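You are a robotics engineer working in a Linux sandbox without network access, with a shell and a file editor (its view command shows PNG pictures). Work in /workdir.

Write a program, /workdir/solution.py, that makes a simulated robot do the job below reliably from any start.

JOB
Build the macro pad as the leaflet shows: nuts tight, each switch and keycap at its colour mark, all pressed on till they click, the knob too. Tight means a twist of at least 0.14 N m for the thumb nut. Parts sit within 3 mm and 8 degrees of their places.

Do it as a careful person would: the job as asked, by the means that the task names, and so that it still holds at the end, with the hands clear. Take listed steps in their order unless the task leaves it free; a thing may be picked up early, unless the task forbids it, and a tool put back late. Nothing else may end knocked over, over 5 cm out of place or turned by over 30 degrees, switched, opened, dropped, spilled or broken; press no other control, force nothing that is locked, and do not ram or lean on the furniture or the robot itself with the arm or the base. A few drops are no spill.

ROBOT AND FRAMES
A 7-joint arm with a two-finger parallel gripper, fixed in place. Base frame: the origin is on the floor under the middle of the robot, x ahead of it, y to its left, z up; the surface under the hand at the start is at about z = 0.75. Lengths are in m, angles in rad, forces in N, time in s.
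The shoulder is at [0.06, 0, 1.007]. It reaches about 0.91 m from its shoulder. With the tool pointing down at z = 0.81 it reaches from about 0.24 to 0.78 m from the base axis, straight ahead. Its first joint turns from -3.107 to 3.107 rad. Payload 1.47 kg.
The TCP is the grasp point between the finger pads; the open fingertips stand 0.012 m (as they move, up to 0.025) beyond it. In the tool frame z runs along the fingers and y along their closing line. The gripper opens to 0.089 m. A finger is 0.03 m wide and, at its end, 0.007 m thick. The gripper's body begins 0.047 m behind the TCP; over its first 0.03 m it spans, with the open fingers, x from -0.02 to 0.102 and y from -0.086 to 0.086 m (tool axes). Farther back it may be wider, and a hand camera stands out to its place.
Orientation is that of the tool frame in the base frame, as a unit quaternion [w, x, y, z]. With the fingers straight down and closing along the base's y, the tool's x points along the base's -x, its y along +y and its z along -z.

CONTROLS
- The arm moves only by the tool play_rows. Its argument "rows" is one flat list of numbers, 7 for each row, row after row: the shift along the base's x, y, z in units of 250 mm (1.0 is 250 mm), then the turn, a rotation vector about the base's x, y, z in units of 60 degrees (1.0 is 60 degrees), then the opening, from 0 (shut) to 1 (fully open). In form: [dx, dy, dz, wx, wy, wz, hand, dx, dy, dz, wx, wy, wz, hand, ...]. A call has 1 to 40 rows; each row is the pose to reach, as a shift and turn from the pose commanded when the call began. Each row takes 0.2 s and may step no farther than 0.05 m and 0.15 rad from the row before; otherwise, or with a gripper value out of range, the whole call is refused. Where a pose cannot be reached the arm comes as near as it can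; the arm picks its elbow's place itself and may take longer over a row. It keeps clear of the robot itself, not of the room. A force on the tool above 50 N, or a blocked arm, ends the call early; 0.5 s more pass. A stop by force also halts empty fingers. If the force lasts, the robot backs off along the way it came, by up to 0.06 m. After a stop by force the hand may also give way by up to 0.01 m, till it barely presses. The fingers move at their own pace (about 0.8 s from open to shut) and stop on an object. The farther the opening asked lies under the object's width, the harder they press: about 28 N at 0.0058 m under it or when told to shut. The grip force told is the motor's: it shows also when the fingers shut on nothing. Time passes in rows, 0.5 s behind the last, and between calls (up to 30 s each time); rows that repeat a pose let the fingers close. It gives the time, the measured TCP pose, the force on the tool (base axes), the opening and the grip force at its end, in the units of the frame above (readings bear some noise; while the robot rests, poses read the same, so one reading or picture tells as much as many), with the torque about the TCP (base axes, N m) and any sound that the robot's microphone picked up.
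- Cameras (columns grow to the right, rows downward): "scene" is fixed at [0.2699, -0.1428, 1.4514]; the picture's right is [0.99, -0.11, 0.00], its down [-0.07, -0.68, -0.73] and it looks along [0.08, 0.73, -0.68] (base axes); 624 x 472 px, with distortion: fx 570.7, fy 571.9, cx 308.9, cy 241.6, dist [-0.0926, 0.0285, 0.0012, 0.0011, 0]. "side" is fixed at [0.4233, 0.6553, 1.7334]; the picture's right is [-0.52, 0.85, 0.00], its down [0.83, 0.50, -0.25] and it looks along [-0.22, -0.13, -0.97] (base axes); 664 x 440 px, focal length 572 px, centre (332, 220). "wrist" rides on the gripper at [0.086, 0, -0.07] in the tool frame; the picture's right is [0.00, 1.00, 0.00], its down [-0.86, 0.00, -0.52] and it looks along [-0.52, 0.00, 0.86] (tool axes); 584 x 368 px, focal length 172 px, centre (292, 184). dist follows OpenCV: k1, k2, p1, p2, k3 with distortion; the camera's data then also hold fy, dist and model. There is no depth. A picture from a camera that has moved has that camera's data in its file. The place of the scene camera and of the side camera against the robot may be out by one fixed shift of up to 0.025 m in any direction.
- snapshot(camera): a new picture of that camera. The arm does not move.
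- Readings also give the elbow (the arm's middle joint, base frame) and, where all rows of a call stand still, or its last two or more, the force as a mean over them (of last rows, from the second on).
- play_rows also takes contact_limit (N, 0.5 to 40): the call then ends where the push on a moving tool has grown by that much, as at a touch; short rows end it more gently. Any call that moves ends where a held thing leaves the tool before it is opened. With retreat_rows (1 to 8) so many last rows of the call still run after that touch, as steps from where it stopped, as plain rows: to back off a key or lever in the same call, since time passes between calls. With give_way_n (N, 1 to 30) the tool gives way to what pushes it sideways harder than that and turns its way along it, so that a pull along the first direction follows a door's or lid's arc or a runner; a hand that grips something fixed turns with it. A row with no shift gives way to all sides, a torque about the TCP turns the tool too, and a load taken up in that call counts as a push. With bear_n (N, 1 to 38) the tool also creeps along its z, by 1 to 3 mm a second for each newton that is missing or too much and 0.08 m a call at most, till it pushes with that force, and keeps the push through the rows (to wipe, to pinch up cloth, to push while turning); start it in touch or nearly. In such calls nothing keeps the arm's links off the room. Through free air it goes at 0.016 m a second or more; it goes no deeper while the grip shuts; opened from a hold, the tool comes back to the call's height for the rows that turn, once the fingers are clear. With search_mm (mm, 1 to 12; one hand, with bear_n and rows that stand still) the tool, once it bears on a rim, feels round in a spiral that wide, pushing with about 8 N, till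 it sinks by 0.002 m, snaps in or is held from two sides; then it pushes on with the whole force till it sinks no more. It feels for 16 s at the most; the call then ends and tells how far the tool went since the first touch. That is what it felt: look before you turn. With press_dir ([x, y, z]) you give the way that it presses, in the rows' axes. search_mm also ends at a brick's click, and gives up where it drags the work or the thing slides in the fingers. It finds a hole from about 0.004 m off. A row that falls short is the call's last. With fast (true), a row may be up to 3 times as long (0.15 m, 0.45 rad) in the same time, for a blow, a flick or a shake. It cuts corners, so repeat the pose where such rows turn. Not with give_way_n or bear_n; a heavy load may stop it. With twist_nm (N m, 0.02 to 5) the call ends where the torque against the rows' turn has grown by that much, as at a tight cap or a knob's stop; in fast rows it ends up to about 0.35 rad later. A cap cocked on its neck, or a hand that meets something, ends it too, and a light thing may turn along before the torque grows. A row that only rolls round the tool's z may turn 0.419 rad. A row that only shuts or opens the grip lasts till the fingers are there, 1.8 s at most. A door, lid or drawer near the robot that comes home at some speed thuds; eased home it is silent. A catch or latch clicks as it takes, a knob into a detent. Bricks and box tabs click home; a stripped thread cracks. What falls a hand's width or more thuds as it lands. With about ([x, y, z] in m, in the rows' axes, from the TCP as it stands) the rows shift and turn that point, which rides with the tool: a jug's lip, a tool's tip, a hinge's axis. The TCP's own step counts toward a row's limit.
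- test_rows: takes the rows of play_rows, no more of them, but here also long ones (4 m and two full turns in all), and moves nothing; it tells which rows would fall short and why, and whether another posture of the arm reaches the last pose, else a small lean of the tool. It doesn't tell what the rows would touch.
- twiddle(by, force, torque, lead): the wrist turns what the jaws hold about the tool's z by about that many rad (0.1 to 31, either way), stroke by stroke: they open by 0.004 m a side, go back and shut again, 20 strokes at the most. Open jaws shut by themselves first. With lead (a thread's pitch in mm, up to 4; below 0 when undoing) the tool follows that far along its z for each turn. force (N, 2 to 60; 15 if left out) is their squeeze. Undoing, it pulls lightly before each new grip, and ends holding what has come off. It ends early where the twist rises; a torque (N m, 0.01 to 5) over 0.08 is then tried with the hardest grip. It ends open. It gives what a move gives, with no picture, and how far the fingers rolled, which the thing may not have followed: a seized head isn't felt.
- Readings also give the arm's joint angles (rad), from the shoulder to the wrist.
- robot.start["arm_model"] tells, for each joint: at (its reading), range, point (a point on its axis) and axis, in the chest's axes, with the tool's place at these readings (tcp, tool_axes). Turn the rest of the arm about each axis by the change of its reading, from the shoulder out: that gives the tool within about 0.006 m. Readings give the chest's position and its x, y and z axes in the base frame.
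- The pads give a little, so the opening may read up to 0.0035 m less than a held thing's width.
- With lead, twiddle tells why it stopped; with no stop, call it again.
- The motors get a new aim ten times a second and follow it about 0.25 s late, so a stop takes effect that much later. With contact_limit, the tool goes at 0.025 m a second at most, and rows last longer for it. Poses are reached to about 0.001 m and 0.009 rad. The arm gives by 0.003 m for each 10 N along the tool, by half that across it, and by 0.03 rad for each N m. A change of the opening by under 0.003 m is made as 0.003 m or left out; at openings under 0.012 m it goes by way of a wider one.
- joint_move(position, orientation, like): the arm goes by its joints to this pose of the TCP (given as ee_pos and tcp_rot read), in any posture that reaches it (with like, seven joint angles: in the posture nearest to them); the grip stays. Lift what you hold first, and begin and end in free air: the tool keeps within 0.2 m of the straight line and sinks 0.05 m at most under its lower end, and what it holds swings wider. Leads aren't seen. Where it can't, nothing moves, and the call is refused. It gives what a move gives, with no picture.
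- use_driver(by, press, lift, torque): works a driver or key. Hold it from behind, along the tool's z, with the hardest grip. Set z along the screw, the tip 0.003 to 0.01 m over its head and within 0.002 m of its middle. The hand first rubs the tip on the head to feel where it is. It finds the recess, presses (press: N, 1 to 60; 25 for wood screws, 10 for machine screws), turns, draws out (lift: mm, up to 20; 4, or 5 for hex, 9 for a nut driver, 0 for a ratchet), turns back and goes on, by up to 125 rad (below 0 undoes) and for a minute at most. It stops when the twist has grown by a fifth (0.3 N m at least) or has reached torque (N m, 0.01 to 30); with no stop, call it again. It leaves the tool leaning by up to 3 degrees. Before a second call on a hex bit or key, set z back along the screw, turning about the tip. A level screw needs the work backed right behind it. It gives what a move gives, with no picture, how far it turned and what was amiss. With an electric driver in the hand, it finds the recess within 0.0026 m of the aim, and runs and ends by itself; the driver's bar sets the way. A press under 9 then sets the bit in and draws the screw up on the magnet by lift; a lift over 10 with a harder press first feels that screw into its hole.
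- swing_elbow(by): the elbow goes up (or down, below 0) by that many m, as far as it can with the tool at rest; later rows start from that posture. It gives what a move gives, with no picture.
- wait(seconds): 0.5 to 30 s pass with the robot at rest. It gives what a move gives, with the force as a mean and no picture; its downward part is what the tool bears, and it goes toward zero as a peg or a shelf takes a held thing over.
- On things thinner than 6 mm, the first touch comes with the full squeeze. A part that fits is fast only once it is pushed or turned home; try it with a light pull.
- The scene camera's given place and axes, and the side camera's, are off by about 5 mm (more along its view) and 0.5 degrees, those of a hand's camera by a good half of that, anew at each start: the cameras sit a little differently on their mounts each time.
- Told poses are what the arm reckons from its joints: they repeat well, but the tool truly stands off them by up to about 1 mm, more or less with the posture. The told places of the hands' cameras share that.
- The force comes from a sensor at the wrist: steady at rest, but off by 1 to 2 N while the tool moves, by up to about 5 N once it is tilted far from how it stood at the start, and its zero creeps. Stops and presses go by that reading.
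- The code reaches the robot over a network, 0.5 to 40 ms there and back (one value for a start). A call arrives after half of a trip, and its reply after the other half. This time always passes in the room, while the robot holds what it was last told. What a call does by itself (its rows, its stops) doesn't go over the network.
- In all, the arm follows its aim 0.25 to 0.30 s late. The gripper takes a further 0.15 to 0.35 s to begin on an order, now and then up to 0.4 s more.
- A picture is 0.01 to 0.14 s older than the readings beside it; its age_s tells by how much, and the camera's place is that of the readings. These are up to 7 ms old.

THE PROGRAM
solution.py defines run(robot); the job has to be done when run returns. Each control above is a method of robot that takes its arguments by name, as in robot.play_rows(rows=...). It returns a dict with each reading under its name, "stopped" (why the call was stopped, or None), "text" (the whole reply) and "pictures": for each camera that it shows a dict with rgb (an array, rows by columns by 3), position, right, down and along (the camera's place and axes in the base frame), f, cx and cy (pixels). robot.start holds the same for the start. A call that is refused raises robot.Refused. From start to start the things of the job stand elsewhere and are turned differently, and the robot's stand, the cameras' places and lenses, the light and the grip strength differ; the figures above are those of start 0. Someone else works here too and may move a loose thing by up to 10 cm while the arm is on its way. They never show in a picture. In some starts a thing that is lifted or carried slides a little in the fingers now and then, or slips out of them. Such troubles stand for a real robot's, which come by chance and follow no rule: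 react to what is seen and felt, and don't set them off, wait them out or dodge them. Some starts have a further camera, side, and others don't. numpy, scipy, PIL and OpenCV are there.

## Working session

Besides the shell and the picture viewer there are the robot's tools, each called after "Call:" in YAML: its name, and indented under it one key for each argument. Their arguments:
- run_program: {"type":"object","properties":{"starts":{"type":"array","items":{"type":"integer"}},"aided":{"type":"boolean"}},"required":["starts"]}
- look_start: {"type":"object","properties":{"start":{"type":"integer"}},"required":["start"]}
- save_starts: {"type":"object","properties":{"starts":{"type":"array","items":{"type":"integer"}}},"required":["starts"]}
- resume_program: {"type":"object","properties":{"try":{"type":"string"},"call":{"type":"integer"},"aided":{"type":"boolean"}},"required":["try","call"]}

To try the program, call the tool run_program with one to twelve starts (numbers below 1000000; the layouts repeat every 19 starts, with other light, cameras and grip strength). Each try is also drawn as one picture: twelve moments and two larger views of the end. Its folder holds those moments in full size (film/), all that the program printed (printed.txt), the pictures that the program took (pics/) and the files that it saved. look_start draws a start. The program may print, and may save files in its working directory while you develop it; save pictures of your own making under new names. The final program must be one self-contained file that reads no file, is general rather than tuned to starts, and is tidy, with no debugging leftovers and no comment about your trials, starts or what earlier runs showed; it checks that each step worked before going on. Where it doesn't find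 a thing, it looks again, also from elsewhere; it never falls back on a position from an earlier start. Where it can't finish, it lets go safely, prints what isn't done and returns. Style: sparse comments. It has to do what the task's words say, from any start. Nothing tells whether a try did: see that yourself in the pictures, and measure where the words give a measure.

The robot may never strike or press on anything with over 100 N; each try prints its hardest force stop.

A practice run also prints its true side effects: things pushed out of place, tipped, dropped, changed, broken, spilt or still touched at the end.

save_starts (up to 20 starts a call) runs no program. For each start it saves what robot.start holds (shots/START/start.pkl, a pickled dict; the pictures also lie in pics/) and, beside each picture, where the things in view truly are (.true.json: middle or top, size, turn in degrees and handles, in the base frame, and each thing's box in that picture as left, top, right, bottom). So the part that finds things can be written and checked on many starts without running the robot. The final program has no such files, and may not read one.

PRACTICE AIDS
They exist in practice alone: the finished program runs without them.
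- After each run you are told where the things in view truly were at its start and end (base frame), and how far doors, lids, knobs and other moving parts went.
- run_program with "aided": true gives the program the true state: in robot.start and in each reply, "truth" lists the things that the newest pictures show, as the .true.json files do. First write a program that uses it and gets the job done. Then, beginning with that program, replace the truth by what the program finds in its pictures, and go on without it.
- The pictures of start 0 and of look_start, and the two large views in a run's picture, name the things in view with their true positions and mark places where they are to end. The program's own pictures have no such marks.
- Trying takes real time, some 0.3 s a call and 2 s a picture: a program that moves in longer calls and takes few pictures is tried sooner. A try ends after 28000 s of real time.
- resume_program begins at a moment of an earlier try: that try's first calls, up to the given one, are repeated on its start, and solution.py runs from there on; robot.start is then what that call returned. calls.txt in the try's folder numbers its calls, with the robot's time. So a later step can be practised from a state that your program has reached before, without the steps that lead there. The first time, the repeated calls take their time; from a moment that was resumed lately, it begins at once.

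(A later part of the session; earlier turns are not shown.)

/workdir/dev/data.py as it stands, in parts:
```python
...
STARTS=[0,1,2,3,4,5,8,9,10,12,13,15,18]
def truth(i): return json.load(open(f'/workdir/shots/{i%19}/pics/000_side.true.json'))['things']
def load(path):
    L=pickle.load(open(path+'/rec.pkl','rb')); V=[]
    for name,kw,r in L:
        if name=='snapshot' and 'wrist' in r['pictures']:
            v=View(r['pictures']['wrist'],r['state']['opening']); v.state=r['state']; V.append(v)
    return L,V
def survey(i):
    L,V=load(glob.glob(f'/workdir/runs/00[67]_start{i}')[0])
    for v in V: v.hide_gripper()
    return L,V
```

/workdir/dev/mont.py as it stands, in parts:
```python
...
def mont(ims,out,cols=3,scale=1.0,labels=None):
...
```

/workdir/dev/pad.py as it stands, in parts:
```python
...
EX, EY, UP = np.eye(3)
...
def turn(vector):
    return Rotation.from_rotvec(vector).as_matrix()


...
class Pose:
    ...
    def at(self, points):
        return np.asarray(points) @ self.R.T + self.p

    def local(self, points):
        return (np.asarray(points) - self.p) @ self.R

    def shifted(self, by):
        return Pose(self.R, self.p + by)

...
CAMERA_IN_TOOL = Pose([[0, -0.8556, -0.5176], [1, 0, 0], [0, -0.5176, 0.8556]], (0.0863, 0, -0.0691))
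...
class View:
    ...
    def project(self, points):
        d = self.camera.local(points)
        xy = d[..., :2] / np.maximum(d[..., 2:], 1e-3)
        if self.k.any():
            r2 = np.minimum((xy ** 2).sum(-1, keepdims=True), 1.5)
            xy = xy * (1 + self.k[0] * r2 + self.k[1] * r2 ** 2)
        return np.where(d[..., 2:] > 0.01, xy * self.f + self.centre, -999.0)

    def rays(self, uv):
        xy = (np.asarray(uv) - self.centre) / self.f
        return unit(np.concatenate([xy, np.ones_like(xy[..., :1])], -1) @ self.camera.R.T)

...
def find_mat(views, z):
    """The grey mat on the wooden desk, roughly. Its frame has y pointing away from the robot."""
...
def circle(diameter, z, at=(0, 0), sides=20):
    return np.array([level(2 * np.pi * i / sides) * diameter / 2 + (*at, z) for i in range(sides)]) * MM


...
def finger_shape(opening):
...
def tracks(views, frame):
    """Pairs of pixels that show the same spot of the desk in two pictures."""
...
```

```bash
cd /workdir; cat src/c_fit.py src/d_calib.py src/f_arm.py
```

```text
# ---------------------------------------------------------------- fitting edge models to pictures

class Shape:
    """Points along a solid's edges, with the edge direction and the two faces that meet there.
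    Outline points weigh 1, creases `crease`; `rim` marks the outline of the coloured body."""

    FIELDS = ("points", "along", "face_a", "face_b", "length", "crease", "rim")

    def __init__(self, rows):
        self.rows = rows
        for name, column in zip(self.FIELDS, zip(*rows)):
            setattr(self, name, np.array(column, np.float32))
        self.depth_a = (self.points * self.face_a).sum(1)
        self.depth_b = (self.points * self.face_b).sum(1)

    def __add__(self, other):
        return Shape(self.rows + other.rows)

    def seen(self, view, R, p):
        """For a batch of poses: pixel, image normal and weight of each point, and whether it is outline."""
        R, p = np.asarray(R, np.float32), np.asarray(p, np.float32)
        offset = p - view.camera.p.astype(np.float32)
        eye = -np.einsum("hji,hj->hi", R, offset)
        a, b = eye @ self.face_a.T > self.depth_a, eye @ self.face_b.T > self.depth_b
        camera = view.camera.R.astype(np.float32)
        into = (camera.T @ R).transpose(1, 0, 2)
        X = into @ self.points.T + (offset @ camera).T[..., None]
        T = into @ self.along.T
        depth = np.maximum(X[2], 0.01)
        x, y = X[0] / depth, X[1] / depth
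        tx, ty = T[0] - x * T[2], T[1] - y * T[2]
        size = np.sqrt(tx * tx + ty * ty) + 1e-6
        uv = np.stack([x, y], -1) * np.float32(view.f[0]) + view.centre.astype(np.float32)
        outline = a ^ b
        weight = (outline + (a & b) * self.crease) * self.length * np.minimum(size, 1) * (X[2] > 0.02)
        return uv, np.stack([ty / size, -tx / size], -1), weight, outline


def edge_rows(start, end, face_a, face_b, spacing, crease, rim):
    length = np.linalg.norm(end - start)
    n = max(1, round(length / spacing))
    return [(start + (end - start) * (i + 0.5) / n, (end - start) / length, face_a, face_b, length / n / MM, crease, rim) for i in range(n)]


def rect(x, y, z, at=(0, 0)):
    return (np.array([(-x, -y, 2 * z), (x, -y, 2 * z), (x, y, 2 * z), (-x, y, 2 * z)]) / 2 + (*at, 0)) * MM


def circle(diameter, z, at=(0, 0), sides=20):
    return np.array([level(2 * np.pi * i / sides) * diameter / 2 + (*at, z) for i in range(sides)]) * MM


def loft(rings, spacing, crease=0.0, rim=0.0, hole=False, foot=True):
    """A solid (or a hole) through level rings, from the bottom up."""
    spacing, k, rows = spacing * MM, len(rings[0]), []
    walls = [unit(np.cross(np.roll(low, -1, 0) - low, high - low)) * (-1 if hole else 1) for low, high in zip(rings, rings[1:])]
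    faces = [np.tile(-UP, (k, 1))] + walls + [np.tile(UP, (k, 1))]
    for j, ring in enumerate(rings):
        for i in range(k):
            if j or foot:
                rows += edge_rows(ring[i], ring[(i + 1) % k], faces[j][i], faces[j + 1][i], spacing, crease, rim)
            if j and not hole and rings[j][0, 2] - rings[j - 1][0, 2] > 2.5 * MM:
                rows += edge_rows(rings[j - 1][i], ring[i], faces[j][i - 1], faces[j][i], spacing, crease * (k == 4) / 2, rim)
    return Shape(rows)


def decal(ring, spacing, face=UP):
    return Shape([row for a, b in zip(ring, np.roll(ring, -1, 0)) for row in edge_rows(a, b, face, 0 * face, spacing * MM, 0, 0)])


CHANNELS = np.array([(0.33, 0.34, 0.33), (0.6, -0.6, 0), (0.35, 0.35, -0.7)], np.float32)
FAINT = 0.02


def gradients(view, blur):
    if ("gradients", blur) not in view.cache:
        image = cv2.GaussianBlur(view.rgb @ CHANNELS.T, (0, 0), blur)
        light = cv2.GaussianBlur(image[..., 0], (0, 0), 5)[..., None] + 30
        gx, gy = (cv2.Sobel(image, -1, *order, ksize=1, scale=0.5) for order in ((1, 0), (0, 1)))
        view.cache["gradients", blur] = gx, gy, light
    return view.cache["gradients", blur]


def edge_field(view, blur):
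    """Edge direction (as a double angle), its length rising to 1 with the contrast."""
    if ("field", blur) not in view.cache:
        gx, gy, light = gradients(view, max(0.7, blur * 0.6))
        tensor = np.dstack([(gx * gx).sum(2), (gy * gy).sum(2), (gx * gy).sum(2)]) / light ** 2
        xx, yy, xy = cv2.GaussianBlur(tensor, (0, 0), blur * 0.7).transpose(2, 0, 1)
        power = xx + yy
        peak = cv2.dilate(power, np.ones((2 * int(blur + 1) + 1,) * 2))
        view.cache["field", blur] = np.dstack([xx - yy, 2 * xy]) / (np.sqrt(power * peak) + (FAINT / blur) ** 2)[..., None]
    return view.cache["field", blur]


def agreement(shape, views, R, p, blur=1.0, colour=None):
    """How well each pose of a batch explains the pictures: about 0 for chance, near 1 for a fit."""
    total, weights, wanted = np.zeros((3, len(p)))
    tint, rims = np.zeros((2, len(p)))
    for view in views:
        uv, normal, weight, outline = shape.seen(view, R, p)
        wanted += weight.sum(1)
        weight = weight * lookup(view.free, uv)
        field = lookup(edge_field(view, blur), uv)
        nx, ny = normal[..., 0], normal[..., 1]
        total += (weight * (field[..., 0] * (nx * nx - ny * ny) + field[..., 1] * 2 * nx * ny)).sum(1)
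        weights += weight.sum(1)
        if colour:
            outward = uv - view.project(p)[:, None].astype(np.float32)
            step = normal * (np.sign((outward * normal).sum(-1)) * (1.2 + 0.6 * blur))[..., None]
            share, rim = colour_share(view, colour), weight * outline * shape.rim
            tint += (rim * (lookup(share, uv - step) - lookup(share, uv + step))).sum(1)
            rims += rim.sum(1)
    cover = np.minimum(1, weights / np.maximum(0.3 * wanted, 1e-6))
    edges = total / np.maximum(weights, 1e-6)
    return cover * ((edges + tint / np.maximum(rims, 1e-6)) / 2 if colour else edges)


def score(shape, views, pose, colour=None):
    return float(agreement(shape, views, pose.R[None], pose.p[None], colour=colour)[0])


def evolve(shape, views, R, p, spread, colour=None, allowed=None, rounds=8, keep=24, brood=10):
    """Random search from the given poses. `spread` is the first step in x, y, z and about them."""
    rng = np.random.default_rng(0)
    for i in range(rounds + 1):
        blur = 2.0 if i < rounds / 2 else 1.0
        scores = np.concatenate([agreement(shape, views, R[j:j + 500], p[j:j + 500], blur, colour) for j in range(0, len(p), 500)])
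        if allowed:
            scores = scores - allowed(R, p)
        best = np.argsort(-scores)[:keep if i < rounds - 2 else keep // 3]
        if i == rounds:
            return [Pose(R[j], p[j]) for j in best]
        R, p = np.repeat(R[best], brood, 0), np.repeat(p[best], brood, 0)
        steps = rng.normal(size=(len(p), 6)) * spread * 0.8 ** i * rng.uniform(0.2, 1, (len(p), 1))
        steps[::brood] = 0
        R, p = turn(steps[:, 3:]) @ R, p + steps[:, :3]


def edge_offsets(shape, view, pose, reach):
    """For each visible model point: where it is, its image normal, how far off the picture's edge lies, and a weight."""
    uv, normal, weight, _ = (a[0] for a in shape.seen(view, pose.R[None], pose.p[None]))
    use = (weight > 0) & (lookup(view.free, uv + 2 * normal) > 0.99) & (lookup(view.free, uv - 2 * normal) > 0.99)
    if use.sum() < 3:
        return np.zeros((0, 3)), np.zeros((0, 2)), np.zeros(0), np.zeros(0)
    uv, normal, weight = uv[use], normal[use], weight[use]
    offsets = np.arange(-reach - 0.5, reach + 0.6, 0.5, dtype=np.float32)
    gx, gy, light = gradients(view, 0.6)
    slope = 0
    for aside in (-1, 0, 1):
        at = (uv + aside * normal[:, ::-1] * (1, -1))[:, None] + offsets[:, None] * normal[:, None]
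        at = at.astype(np.float32)
        slope = slope + sum(cv2.remap(g, at, None, cv2.INTER_CUBIC) * normal[:, i, None, None] for i, g in enumerate((gx, gy))) / 3
    strength = np.linalg.norm(slope, axis=2) / lookup(light, uv)
    mid = strength[:, 1:-1]
    peaks = mid * (mid >= strength[:, :-2]) * (mid >= strength[:, 2:]) * np.exp(-0.5 * (offsets[1:-1] / reach) ** 2)
    i, k = np.arange(len(uv)), peaks.argmax(1) + 1
    left, top, right = strength[i, k - 1], strength[i, k], strength[i, k + 1]
    offset = offsets[k] + 0.25 * (left - right) / np.minimum(left - 2 * top + right, -1e-6)
    weight = weight * (peaks.max(1) > 0) * top ** 2 / (top ** 2 + (1.5 * FAINT) ** 2)
    return pose.at(shape.points[use]), normal, np.clip(offset, -reach - 1, reach + 1), weight


def refine(shape, views, pose, freedom, axes=np.eye(3), reaches=(3, 2, 2, 1.5, 1.5)):
    """Least-squares fit to the edges. `freedom` is the prior spread along and about `axes`."""
    freedom, moved = np.asarray(freedom, float), np.zeros(6)
    for reach in reaches:
        rows, targets, weights = [], [], []
        for view in views:
            X, normal, offset, weight = edge_offsets(shape, view, pose, reach)
            flows = [np.broadcast_to(a, X.shape) for a in axes.T] + [np.cross(a, X - pose.p) for a in axes.T]
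            here = view.project(X)
            rows.append(np.array([((view.project(X + 1e-5 * f) - here) * normal).sum(1) / 1e-5 for f in flows]).T * freedom)
            targets.append(offset)
            weights.append(weight)
        J, y, w = np.concatenate(rows), np.concatenate(targets), np.concatenate(weights)
        step = np.zeros(6)
        for width in (reach, reach / 2, reach / 3):
            robust = w / (1 + ((y - J @ step) / width) ** 2) ** 2
            step = np.linalg.solve((J.T * robust) @ J + np.eye(6), (J.T * robust) @ y - moved)
        moved += step
        step = step * freedom
        pose = Pose(turn(axes @ step[3:]) @ pose.R, pose.p + axes @ step[:3])
    return pose


FREE = np.array([0.01, 0.01, 0.01, 0.3, 0.3, 0.3])
FLAT = FREE * (1, 1, 0, 0, 0, 1)

COLOURS = ("red", "orange", "yellow", "green", "blue", "purple")
# hue, its tolerance, and the saturation at which a pixel begins to count and counts fully
TINTS = {"red": (3, 11, 0.2, 0.45), "orange": (24, 7, 0.48, 0.66), "yellow": (47, 9, 0.25, 0.5), "green": (127, 22, 0.12, 0.3),
         "blue": (220, 20, 0.17, 0.38), "purple": (273, 22, 0.15, 0.33), "brass": (40, 8, 0.4, 0.62), "board": (143, 18, 0.12, 0.3)}


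def colour_share(view, colour):
    if colour not in view.cache:
        if "hsv" not in view.cache:
            view.cache["hsv"] = hue_sat(cv2.GaussianBlur(view.rgb, (0, 0), 0.6))
        hue, sat, value = view.cache["hsv"]
        centre, width, low, high = TINTS[colour]
        share = ramp(abs(wrap(hue - centre, 360)), width * 1.2, width * 0.5) * ramp(sat, low, high) * ramp(value, 15, 30)
        view.cache[colour] = share.astype(np.float32)
    return view.cache[colour]


# ---------------------------------------------------------------- the hand camera's true mount

def finger_shape(opening):
    half, tip, rows = opening / 2, tip_depth(opening), []
    front, back, inner, outer = FINGER_MODEL
    for s in (-1, 1):
        for a, b in (((front, inner + 0.002, 0), (front, outer - 0.001, 0)), ((front, outer, -0.002), (front, outer, -0.016)),
                     ((front - 0.004, inner, 0), (back + 0.002, inner, 0)), ((back, inner, -0.003), (back, inner, -0.03))):
            ends = [np.array([x, s * (half + y), tip + z]) for x, y, z in (a, b)]
            rows += edge_rows(*ends, EX, 0 * EX, 0.7 * MM, 0, 0)
    return Shape(rows)


FINGER_MODEL = (0.015, -0.015, 0.0, 0.0065)


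def tracks(views, frame):
    """Pairs of pixels that show the same spot of the desk in two pictures."""
    step, pairs = 0.001, []
    xs, ys = (-0.5, 0.5), (-0.2, 0.3)
    grid = plane_grid(frame, xs, ys, step)
    flats = []
    for view in views:
        rgb, seen = view.from_above(grid)
        seen &= np.linalg.norm(grid[..., :2] - view.camera.p[:2], axis=2) < 0.27
        grey = np.log(rgb.mean(2) + 20)
        detail = np.clip(128 + 250 * (grey - cv2.GaussianBlur(grey, (0, 0), 4)), 0, 255).astype(np.uint8)
        flats.append((detail, cv2.erode(seen.astype(np.uint8), np.ones((21, 21)))))
    for i, (a, a_seen) in enumerate(flats):
        for j, (b, b_seen) in enumerate(flats[:i]):
            corners = cv2.goodFeaturesToTrack(a, 150, 0.03, 7, mask=a_seen & b_seen, blockSize=7)
            if corners is None:
                continue
            there, ok, error = cv2.calcOpticalFlowPyrLK(a, b, corners, None, winSize=(15, 15), maxLevel=2)
            back = cv2.calcOpticalFlowPyrLK(b, a, there, None, winSize=(15, 15), maxLevel=2)[0]
            good = (ok[:, 0] > 0) & (error[:, 0] < 14) & (np.linalg.norm(back - corners, axis=2)[:, 0] < 0.3)
            good &= np.linalg.norm(there - corners, axis=2)[:, 0] < 14
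            spots = [frame.at(np.c_[uv[good, 0] * step + (xs[0], ys[0]), np.zeros(good.sum())]) for uv in (corners, there)]
            pairs.append((i, j, views[i].project(spots[0]), views[j].project(spots[1])))
    return pairs


def calibrate(views, finger_views, frame):
    """The camera's true pose in its told frame: the turn from desk texture, the shift mostly from the fingers."""
    pairs = tracks(views, frame)
    mount = Pose(np.eye(3), np.zeros(3))
    for reach in (0, 8, 4, 2, 1.5):
        marks = []
        for view in finger_views if reach else ():
            view.camera = view.told @ mount
            X, normal, offset, weight = edge_offsets(finger_shape(view.opening), view, view.tool, reach)
            marks.append((view, X, normal, (view.project(X) * normal).sum(1) + offset, np.sqrt(weight)))

        def misfit(x):
            trial = Pose(turn(x[3:]), x[:3])
            for view in list(views) + list(finger_views):
                view.camera = view.told @ trial
            out = [x / (0.02, 0.02, 0.02, 0.04, 0.04, 0.04)]
            for i, j, a, b in pairs:
                a, b, base = views[i].rays(a), views[j].rays(b), views[j].camera.p - views[i].camera.p
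                lever = np.sqrt((np.cross(base, a) ** 2).sum(1) + (np.cross(base, b) ** 2).sum(1))
                out.append(np.cross(a, b) @ base / lever * views[i].f[0])
            for view, X, normal, wanted, weight in marks:
                out.append(((view.project(X) * normal).sum(1) - wanted) * weight)
            return np.concatenate(out)

        x = least_squares(misfit, np.r_[mount.p, rotvec(mount.R)], loss="cauchy", f_scale=max(0.25, reach / 5), x_scale=0.001).x
        mount = Pose(turn(x[3:]), x[:3])
    return mount


# ---------------------------------------------------------------- arm

SHOULDER = np.array([0.06, 0.0, 1.007])
ARM_LENGTH, WRIST_DROP, WRIST_OFFSET = 0.6488, 0.247, 0.0756
FULL_OPEN = 0.089
MAX_ROLL = np.radians(155)


def azimuth(p):
    return heading(p - SHOULDER)


def tool_yaw(R):
    return heading(swing(R[:, 2], -UP) @ R[:, 0])


def wrist_roll(pose):
    return wrap(tool_yaw(pose.R) - azimuth(pose.p))


def spare_reach(pose):
    z = pose.R[:, 2]
    to_wrist = pose.p - WRIST_DROP * z - SHOULDER
    sideways = np.linalg.norm(to_wrist - z * (to_wrist @ z))
    return ARM_LENGTH - float(np.hypot(to_wrist @ z, sideways - WRIST_OFFSET))


def reachable(pose, spare=0.008):
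    return spare_reach(pose) > spare and abs(wrist_roll(pose)) < MAX_ROLL


def within_reach(pose, spare=0.012):
    """The pose, drawn toward the robot as far as the reach demands."""
    while spare_reach(pose) < spare:
        pose = pose.shifted(-0.003 * level(azimuth(pose.p)))
    return pose


def between(a, b, step, turn_step=0.13):
    """Poses from a to b; the wrist rolls the way that keeps it off its stop."""
    roll = wrist_roll(b) - wrist_roll(a) + wrap(azimuth(b.p) - azimuth(a.p))
    lean = np.arccos(np.clip(a.R[:, 2] @ b.R[:, 2], -1, 1))
    n = int(max(1, np.ceil(np.linalg.norm(b.p - a.p) / step), np.ceil((abs(roll) + lean) / turn_step)))
    poses = []
    for t in np.arange(1, n + 1) / n:
        z = unit((1 - t) * a.R[:, 2] + t * b.R[:, 2])
        poses.append(Pose(swing(-UP, z) @ pointing_down(tool_yaw(a.R) + t * roll), (1 - t) * a.p + t * b.p))
    return poses


class Arm:
    """Moves to absolute poses. `aim` is the commanded pose, `pose` the measured one."""

    def __init__(self, robot):
        self.robot = robot
        self.read(robot.start)
        self.aim, self.grip = self.pose, self.opening

    def read(self, reply):
        w, x, y, z = reply["tcp_rot"]
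        self.pose = Pose(Rotation.from_quat([x, y, z, w]).as_matrix(), reply["ee_pos"])
        self.opening, self.squeeze = reply["opening"], reply["gripper_force"]
        self.force, self.torque = np.array(reply["contact_force"]), np.array(reply["torque"])
        self.joints = np.array(reply["joint angles"])
        self.stopped, self.text = reply["stopped"], reply["text"]

    def call(self, control, **arguments):
        self.read(getattr(self.robot, control)(**arguments))
        self.aim = self.pose

    def play(self, poses, grip=None, **options):
        """Runs the poses as rows. False if the call was stopped."""
        self.grip = self.grip if grip is None else grip
        hand = float(np.clip(self.grip / FULL_OPEN, 0, 1))
        while poses:
            turns = [rotvec(pose.R @ self.aim.R.T) for pose in poses[:40]]
            n = next((i for i, w in enumerate(turns) if i and np.linalg.norm(w) > 2.7), len(turns))
            rows = [[*(pose.p - self.aim.p) / 0.25, *w / (np.pi / 3), hand] for pose, w in zip(poses[:n], turns)]
            self.read(self.robot.play_rows(rows=[float(v) for row in rows for v in row], **options))
            if self.stopped:
                nearest = min([self.aim] + poses[:n], key=lambda pose: self.distance(pose))
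                way = unit(poses[n - 1].p - self.aim.p)
                self.aim = nearest.shifted(way * (way @ (self.pose.p - nearest.p)))
                if self.distance(self.aim) > 0.003:
                    self.aim = self.pose
                return False
            self.aim, poses = poses[n - 1], poses[n:]
        if "bear_n" in options or "give_way_n" in options or self.distance(self.aim) > 0.006:
            self.aim = self.pose
        return True

    def distance(self, pose):
        return np.linalg.norm(pose.p - self.pose.p) + 0.1 * np.linalg.norm(rotvec(pose.R @ self.pose.R.T))

    def move(self, *targets, step=0.04, grip=None, rest=0, **options):
        poses = [self.aim]
        for target in targets:
            poses += between(poses[-1], target, step)
        return self.play(poses[1:] + poses[-1:] * rest, grip, **options)

    def fly(self, *targets, step=0.04, grip=None, rest=1):
        """A move through free air, after which the aim is drawn toward the reading."""
        done = self.move(*targets, step=step, grip=grip, rest=rest)
        slip = rotvec(self.pose.R @ self.aim.R.T)
        self.aim = Pose(turn(0.3 * slip) @ self.aim.R, self.aim.p + 0.3 * (self.pose.p - self.aim.p))
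        return done

    def set_grip(self, width):
        self.play([self.aim], width)

    def unwind(self, pose):
        """Goes to the pose in the plain elbow-up posture."""
        like = [azimuth(pose.p), 0.3, 0.0, 1.8, 0.0, 1.1, -wrist_roll(pose)]
        x, y, z, w = Rotation.from_matrix(pose.R).as_quat()
        try:
            self.call("joint_move", position=pose.p.tolist(), orientation=[float(v) for v in (w, x, y, z)], like=[float(v) for v in like])
        except self.robot.Refused:
            pass
        self.fly(pose)
```

```bash
cd /workdir; cat dev/rec.py dev/data.py dev/mont.py dev/build.py dev/t_cal.py solution.py
```

```text
import pickle,sys,time,numpy as np
class Rec:
    """dev wrapper: records every call"""
    def __init__(s,robot,verbose=False):
        s.r=robot; s.start=robot.start; s.Refused=robot.Refused; s.log=[('start',{},robot.start)]; s.n=0; s.verbose=verbose; s.last=robot.start
    def __getattr__(s,name):
        def f(**kw):
            s.n+=1
            r=getattr(s.r,name)(**kw)
            if name=='snapshot': r['state']={k:v for k,v in s.last.items() if k not in('pictures','truth')}
            elif 'ee_pos' in r: s.last=r
            s.log.append((name,{k:v for k,v in kw.items() if k!='rows'},r))
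            if name!='snapshot' and 'ee_pos' in r:
                std=('time','ee_pos','tcp_rot','contact_force','torque','opening','gripper_force','joint','elbow','chest')
                extra=[l for l in r['text'].split('\n') if not l.startswith(std)]
                if s.verbose or extra:
                    print(f"  #{s.n} t{r['time']} {name}",{k:v for k,v in kw.items() if k not in('rows','position','orientation','like')},r['ee_pos'],'F',r['contact_force'],'T',r['torque'][2],'o',r['opening'],r['gripper_force'],' | '.join(e[:150] for e in extra),flush=True)
            elif name!='snapshot': print('  #',s.n,name,r['text'])
            return r
        return f
    def save(s): pickle.dump(s.log,open('rec.pkl','wb'))
import sys,pickle,json,glob,time; sys.path.insert(0,'/workdir/dev')
from pad import *
from mont import mont
np.set_printoptions(precision=3,suppress=True,linewidth=160)
STARTS=[0,1,2,3,4,5,8,9,10,12,13,15,18]
def truth(i): return json.load(open(f'/workdir/shots/{i%19}/pics/000_side.true.json'))['things']
def load(path):
    L=pickle.load(open(path+'/rec.pkl','rb')); V=[]
    for name,kw,r in L:
        if name=='snapshot' and 'wrist' in r['pictures']:
            v=View(r['pictures']['wrist'],r['state']['opening']); v.state=r['state']; V.append(v)
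    return L,V
def survey(i):
    L,V=load(glob.glob(f'/workdir/runs/00[67]_start{i}')[0])
    for v in V: v.hide_gripper()
    return L,V
import sys,pickle,numpy as np,cv2
def pics(path):
    L=pickle.load(open(path,'rb'))
    return [list(r['pictures'].values())[0] for r in L]
def mont(ims,out,cols=3,scale=1.0,labels=None):
    ims=[cv2.resize(np.ascontiguousarray(i),None,fx=scale,fy=scale,interpolation=cv2.INTER_CUBIC) for i in ims]
    h=max(i.shape[0] for i in ims); w=max(i.shape[1] for i in ims)
    rows=(len(ims)+cols-1)//cols
    M=np.zeros((rows*h,cols*w,3),np.uint8)
    for k,i in enumerate(ims):
        if i.ndim==2: i=np.dstack([i]*3)
        i=i.copy()
        if labels: cv2.putText(i,str(labels[k]),(3,14),0,0.5,(255,0,255),1)
        M[(k//cols)*h:(k//cols)*h+i.shape[0],(k%cols)*w:(k%cols)*w+i.shape[1]]=i
    cv2.imwrite(out,M[...,::-1])
if __name__=='__main__':
    P=pics(sys.argv[1]); ids=eval(sys.argv[2]); cols=int(sys.argv[3]); sc=float(sys.argv[4])
    crop=eval(sys.argv[5]) if len(sys.argv)>5 else (0,0,9999,9999)
    mont([P[i]['rgb'][crop[1]:crop[3],crop[0]:crop[2]] for i in ids],'/workdir/v/m.png',cols,sc,list(ids))
import glob
src=''.join(open(f).read() for f in sorted(glob.glob('/workdir/src/*.py')))
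open('/workdir/dev/pad.py','w').write(src.rstrip()+'\n')
from data import *
import pad
out={}
for i in STARTS:
    L,V=survey(i); mat,sc=find_mat(V[:10:2],0.756)
    F=[View(r['pictures']['wrist'],r['state']['opening']) for n,k,r in L if n=='snapshot'][10:12]
    t=time.time(); fr=mat.shifted(-0.003*UP)
    m0=calibrate(V[:10],[],fr); 
    for v in V: v.camera=v.told
    t=time.time(); m=calibrate(V[:10],F,fr)
    print(i,CAMERA_IN_TOOL.R@m0.p*1000,np.degrees(rotvec(m0.R)),'|',CAMERA_IN_TOOL.R@m.p*1000,np.degrees(rotvec(m.R)),round(time.time()-t,1))
    out[i]=(mat.R,mat.p,m.R,m.p)
pickle.dump(out,open('/workdir/dev/cal.pkl','wb'))
import sys; sys.path.insert(0,'/workdir/dev')
from pad import *
from rec import Rec
def run(robot):
    sys.stdout=open('out.txt','w')
    robot=Rec(robot); arm=Arm(robot)
    V=[View(p,arm.opening) for c,p in robot.start['pictures'].items() if c!='side']; 
    for v in V:
        if v.f[0]<200: v.hide_gripper()
    mat,sc=find_mat(V,0.756)
    def spot(x,side,z=0.89): return within_reach(Pose(pointing_down(mat.yaw+(np.pi if side<0 else 0)),mat.at([x-side*0.086,-0.02,z-0.756])))
    arm.unwind(spot(0.1,-1,1.0)); print(arm.joints)
    for side,xs in((-1,(0.2,0.06,-0.08,-0.22,-0.36)),(1,(-0.2,-0.06,0.08,0.22,0.36))):
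        for x in xs:
            arm.fly(spot(x,side)); robot.snapshot(camera='wrist'); print(arm.joints,spare_reach(arm.pose))
    p=within_reach(Pose(pointing_down(mat.yaw+np.pi),mat.at([0.12,-0.03,0.07])))
    arm.fly(Pose(p.R,p.p+[0,0,0.06]),p); robot.snapshot(camera='wrist')
    arm.set_grip(0.04); arm.fly(p); robot.snapshot(camera='wrist')
    arm.set_grip(0.089)
    for x in (0.25,0.15,0.04):
        arm.fly(within_reach(Pose(pointing_down(mat.yaw+np.pi),mat.at([x,0.075,0.065])))); robot.snapshot(camera='wrist')
    robot.save()
```

View /workdir/start0/pics/000_scene.png

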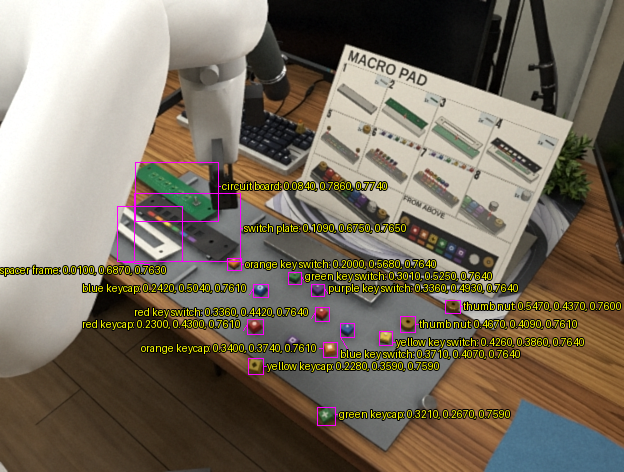

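```bash
cd /workdir; python3 dev/build.py; cat > dev/t1.py <<'E'
from data import *
L,V=survey(12)
mont([V[i].raw.astype(np.uint8) for i in (1,3,10,11,12,13)],'/workdir/v/m.png',2,1.4,[1,3,10,11,12,13])
for t in truth(12): print(t)
E
cd dev; python3 t1.py
```

```text
{'name': 'circuit board', 'centre': [0.269, 0.615, 0.773], 'size': [0.232, 0.054, 0.019], 'yaw': -45.0, 'tilt': 0, 'foot_top_z': [0.764, 0.783], 'box': [148, 174, 278, 214]}
{'name': 'spacer frame', 'centre': [0.15, 0.52, 0.766], 'size': [0.232, 0.054, 0.004], 'yaw': 142.0, 'tilt': 0, 'foot_top_z': [0.764, 0.768], 'box': [136, 248, 275, 307]}
{'name': 'switch plate', 'centre': [0.215, 0.569, 0.765], 'size': [0.232, 0.054, 0.002], 'yaw': -45.0, 'tilt': 0, 'foot_top_z': [0.764, 0.766], 'box': [144, 211, 277, 252]}
{'name': 'thumb nut', 'centre': [0.583, 0.299, 0.761], 'size': [0.022, 0.022, 0.011], 'yaw': 148.0, 'tilt': 0, 'foot_top_z': [0.756, 0.767], 'box': [451, 167, 464, 179]}
{'name': 'thumb nut', 'centre': [0.677, 0.298, 0.76], 'size': [0.022, 0.022, 0.011], 'yaw': 150.0, 'tilt': 28, 'foot_top_z': [0.749, 0.771], 'box': [481, 133, 494, 144]}
{'name': 'red key switch', 'centre': [0.428, 0.32, 0.764], 'size': [0.016, 0.016, 0.016], 'yaw': -132.0, 'tilt': 0, 'foot_top_z': [0.756, 0.772], 'box': [392, 224, 402, 234]}
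{'name': 'orange key switch', 'centre': [0.336, 0.442, 0.764], 'size': [0.016, 0.016, 0.016], 'yaw': -45.0, 'tilt': 0, 'foot_top_z': [0.756, 0.772], 'box': [305, 220, 315, 231]}
{'name': 'yellow key switch', 'centre': [0.513, 0.265, 0.764], 'size': [0.016, 0.016, 0.016], 'yaw': -45.0, 'tilt': 0, 'foot_top_z': [0.756, 0.772]}
{'name': 'green key switch', 'centre': [0.373, 0.456, 0.764], 'size': [0.016, 0.016, 0.016], 'yaw': 52.0, 'tilt': 0, 'foot_top_z': [0.756, 0.772], 'box': [313, 200, 323, 211]}
{'name': 'blue key switch', 'centre': [0.501, 0.298, 0.764], 'size': [0.016, 0.016, 0.016], 'yaw': 65.0, 'tilt': 0, 'foot_top_z': [0.756, 0.772], 'box': [426, 201, 437, 212]}
{'name': 'purple key switch', 'centre': [0.372, 0.375, 0.764], 'size': [0.016, 0.016, 0.016], 'yaw': 125.0, 'tilt': 0, 'foot_top_z': [0.756, 0.772], 'box': [347, 229, 357, 239]}
{'name': 'red keycap', 'centre': [0.322, 0.357, 0.761], 'size': [0.018, 0.018, 0.011], 'yaw': -45.0, 'tilt': 0, 'foot_top_z': [0.756, 0.767], 'box': [336, 256, 347, 268]}
{'name': 'orange keycap', 'centre': [0.438, 0.241, 0.761], 'size': [0.018, 0.018, 0.011], 'yaw': 100.0, 'tilt': 0, 'foot_top_z': [0.756, 0.767], 'box': [428, 247, 442, 260]}
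{'name': 'yellow keycap', 'centre': [0.302, 0.302, 0.761], 'size': [0.018, 0.018, 0.011], 'yaw': 3.0, 'tilt': 0, 'foot_top_z': [0.756, 0.767], 'box': [352, 283, 367, 298]}
{'name': 'green keycap', 'centre': [0.481, 0.218, 0.761], 'size': [0.018, 0.018, 0.011], 'yaw': -139.0, 'tilt': 0, 'foot_top_z': [0.756, 0.767], 'box': [455, 238, 466, 249]}
{'name': 'blue keycap', 'centre': [0.243, 0.396, 0.761], 'size': [0.018, 0.018, 0.011], 'yaw': 168.0, 'tilt': 0, 'foot_top_z': [0.756, 0.767], 'box': [288, 275, 303, 289]}
```

View /workdir/v/m.png

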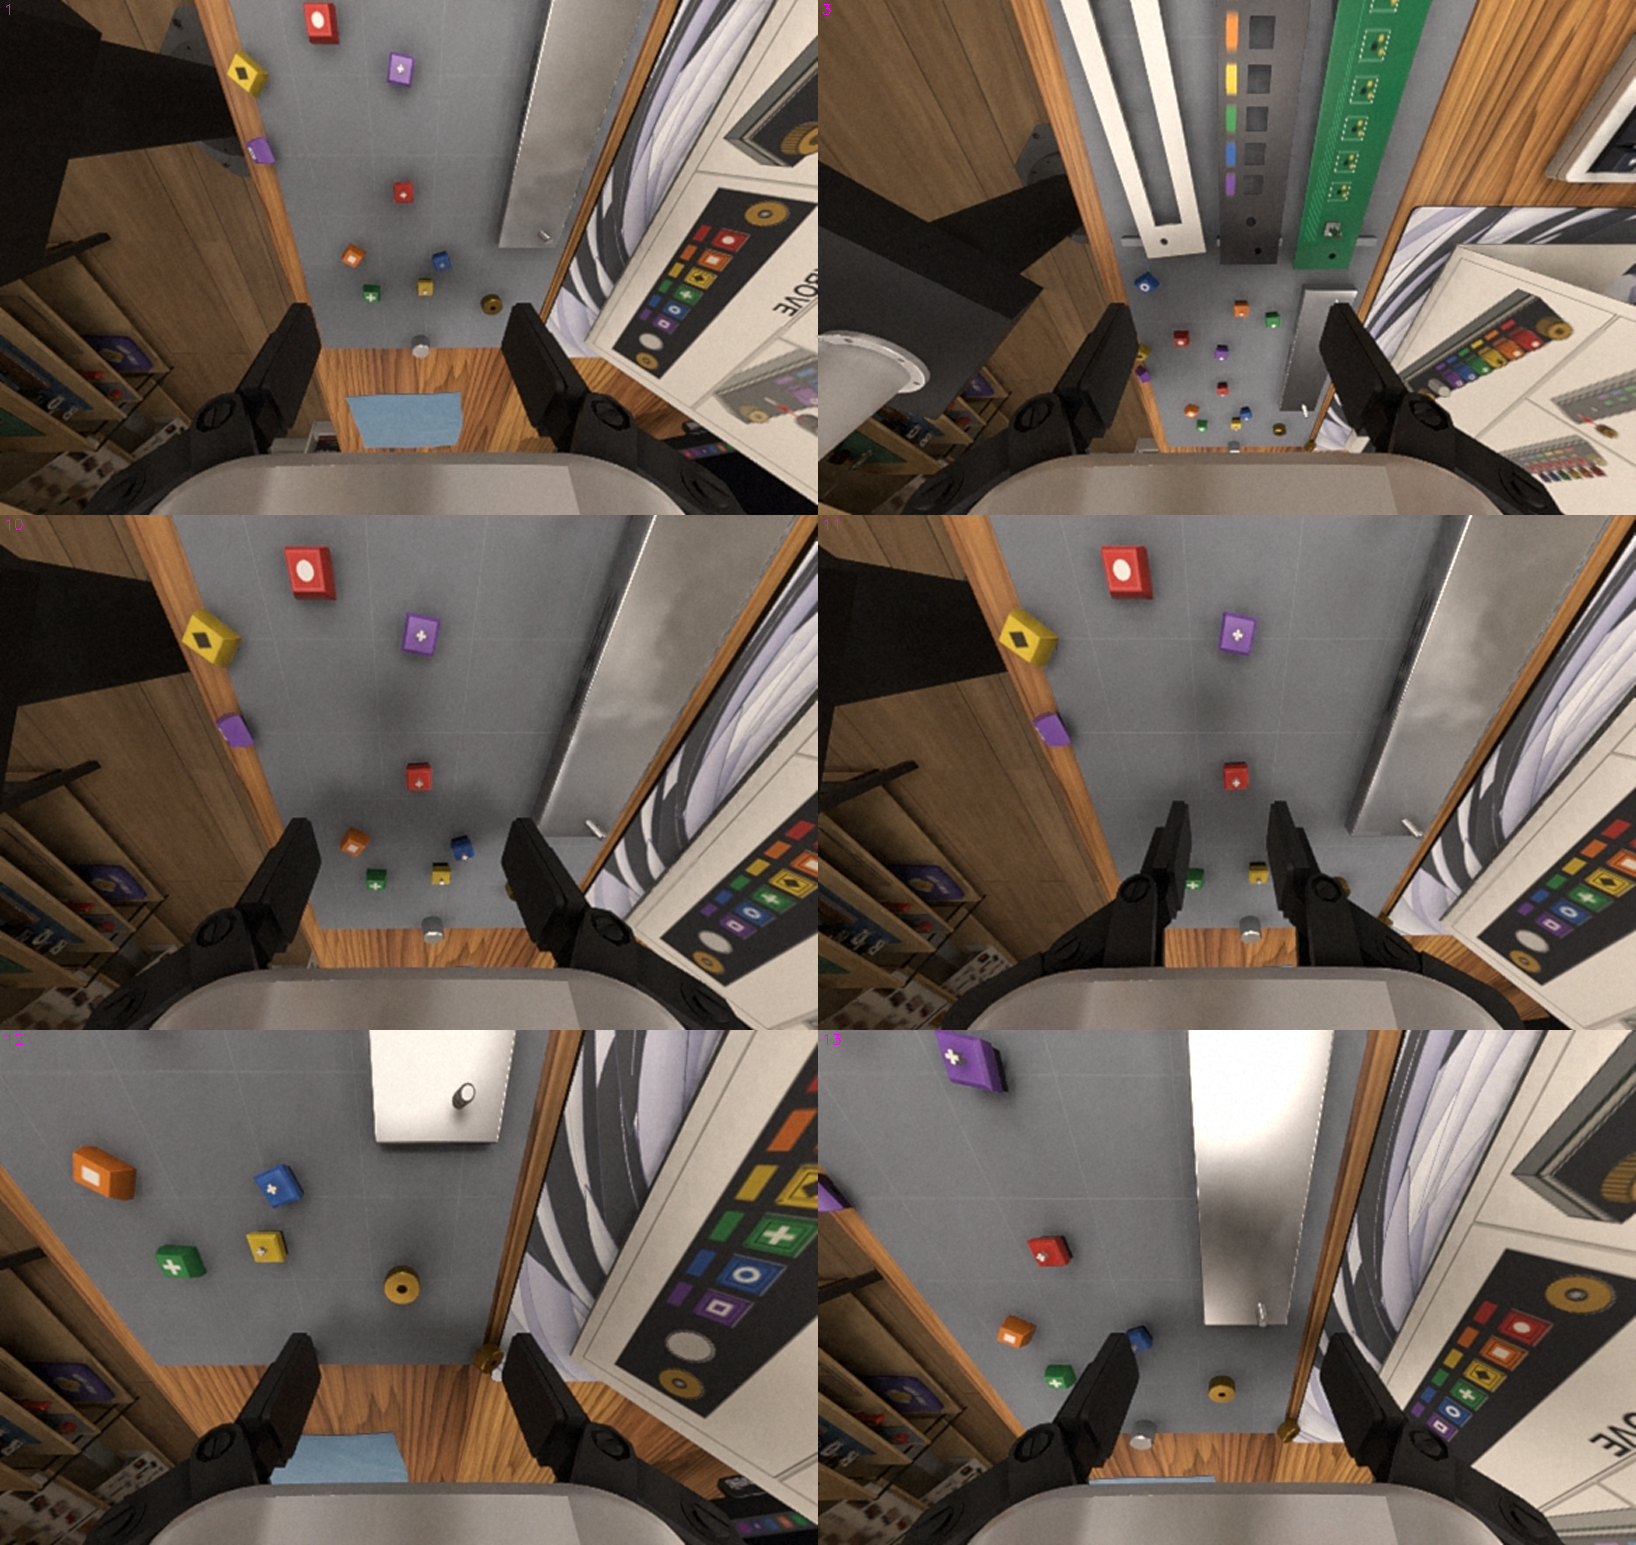

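```bash
cd /workdir/dev; cat > t_ref.py <<'E'
from data import *
# reference calibration from features only, z from wood height 0.750
out={}
for i in STARTS:
    L,V=survey(i); mat,sc=find_mat(V[:10:2],0.756); V=V[:10]
    pairs=tracks(V,mat.shifted(-0.003*UP))
    def mount(x): return Pose(turn(x[2:5]),CAMERA_IN_TOOL.R.T@np.array([x[0],x[1],x[5] if len(x)>5 else 0]))
    def mis(x):
        m=mount(x)
        for v in V: v.camera=v.told@m
        o=[]
        for a,b,p,q in pairs:
            p,q,base=V[a].rays(p),V[b].rays(q),V[b].camera.p-V[a].camera.p
            lever=np.sqrt((np.cross(base,p)**2).sum(1)+(np.cross(base,q)**2).sum(1))
            o.append(np.cross(p,q)@base/lever*172)
        return np.concatenate(o)
    r=least_squares(mis,np.zeros(5),loss='cauchy',f_scale=0.25,x_scale=0.001); x=r.x; e=mis(x)
    P=[]
    for a,b,p,q in pairs:
        if not len(p): continue
        p,q,ca,cb=V[a].rays(p),V[b].rays(q),V[a].camera.p,V[b].camera.p
        if np.linalg.norm(ca-cb)<0.08: continue
        n=np.cross(p,q); t=(np.cross(cb-ca,q)*n).sum(1)/(n*n).sum(1)
        P.append(mat.local(ca+p*t[:,None]))
    P=np.concatenate(P); z=P[:,2]+0.756
    w=(abs(P[:,0])>0.35)&(abs(P[:,1])<0.13)|((P[:,1]>0.15)&(P[:,0]<-0.13)&(P[:,1]<0.2))
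    zw=np.median(z[w])
    print(i,x[:2]*1000,np.degrees(x[2:5]),'res',np.median(abs(e)).round(3),len(e),'wood',w.sum(),((zw-0.75)*1000).round(2),(np.percentile(z[w],[25,75])-0.75)*1000)
    m=mount(np.r_[x,zw-0.75]); out[i]=(mat.R,mat.p,m.R,m.p)
pickle.dump(out,open('ref.pkl','wb'))
E
python3 t_ref.py
cat > t2.py <<'E'
from data import *
ref=pickle.load(open('ref.pkl','rb'))
ims=[]
for i in (12,0,9):
    L,V=survey(i); m=Pose(*ref[i][2:])
    for v in V[10:12]:
        v.camera=v.told@m; S=6
        sh=finger_shape(v.opening); uv=v.project(v.tool.at(sh.points))
        for s in (0,1):
            u=uv[s*len(uv)//2:(s+1)*len(uv)//2]; x0,y0=(u.mean(0)-[32,35]).astype(int)
            im=cv2.resize(np.clip(v.raw[y0:y0+75,x0:x0+64]**0.6*11,0,255).astype(np.uint8),None,fx=S,fy=S,interpolation=cv2.INTER_CUBIC)
            for p in u: cv2.circle(im,tuple(((p-[x0,y0]+0.5)*S).astype(int)),1,(255,0,0),-1)
            ims.append(im)
mont(ims,'/workdir/v/m.png',4)
E
python3 t2.py
```

```text
0 [-1.935  2.33 ] [ 0.052  0.256 -0.004] res 0.086 261 wood 6 5.03 [4.378 5.67 ]
1 [-0.623  2.801] [-0.122 -0.452  0.245] res 0.083 232 wood 2 4.96 [4.96  4.961]
2 [1.469 0.136] [ 0.445  0.092 -0.002] res 0.071 297 wood 22 -1.18 [-2.074  0.395]
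3 [ 2.761 -1.143] [-0.157  0.015  0.16 ] res 0.16 235 wood 7 -1.88 [-1.956  3.004]
4 [-1.728 -1.341] [ 0.318  0.292 -0.054] res 0.092 283 wood 5 5.17 [1.918 5.235]
5 [0.609 0.505] [ 0.188 -0.042  0.25 ] res 0.145 268 wood 3 3.88 [3.876 3.901]
8 [ 1.654 -0.543] [-0.183  0.153 -0.293] res 0.04 277 wood 8 6.56 [5.531 7.019]
9 [-0.227 -1.379] [-0.244 -0.032  0.031] res 0.103 327 wood 5 -0.12 [-0.128  0.559]
10 [-1.07  -1.505] [0.003 0.12  0.112] res 0.062 307 wood 17 0.25 [-1.078  0.779]
12 [ 0.05  -2.048] [ 0.075  0.323 -0.135] res 0.074 291 wood 5 3.81 [3.637 4.163]
13 [ 2.555 -0.757] [-0.225 -0.489  0.172] res 0.097 385 wood 8 -3.61 [-4.584 -2.188]
15 [-0.518 -1.104] [ 0.396 -0.267 -0.268] res 0.082 158 wood 6 5.26 [3.276 7.029]
18 [-1.096  0.763] [ 0.146 -0.061  0.096] res 0.069 280 wood 5 0.86 [0.353 0.952]
```

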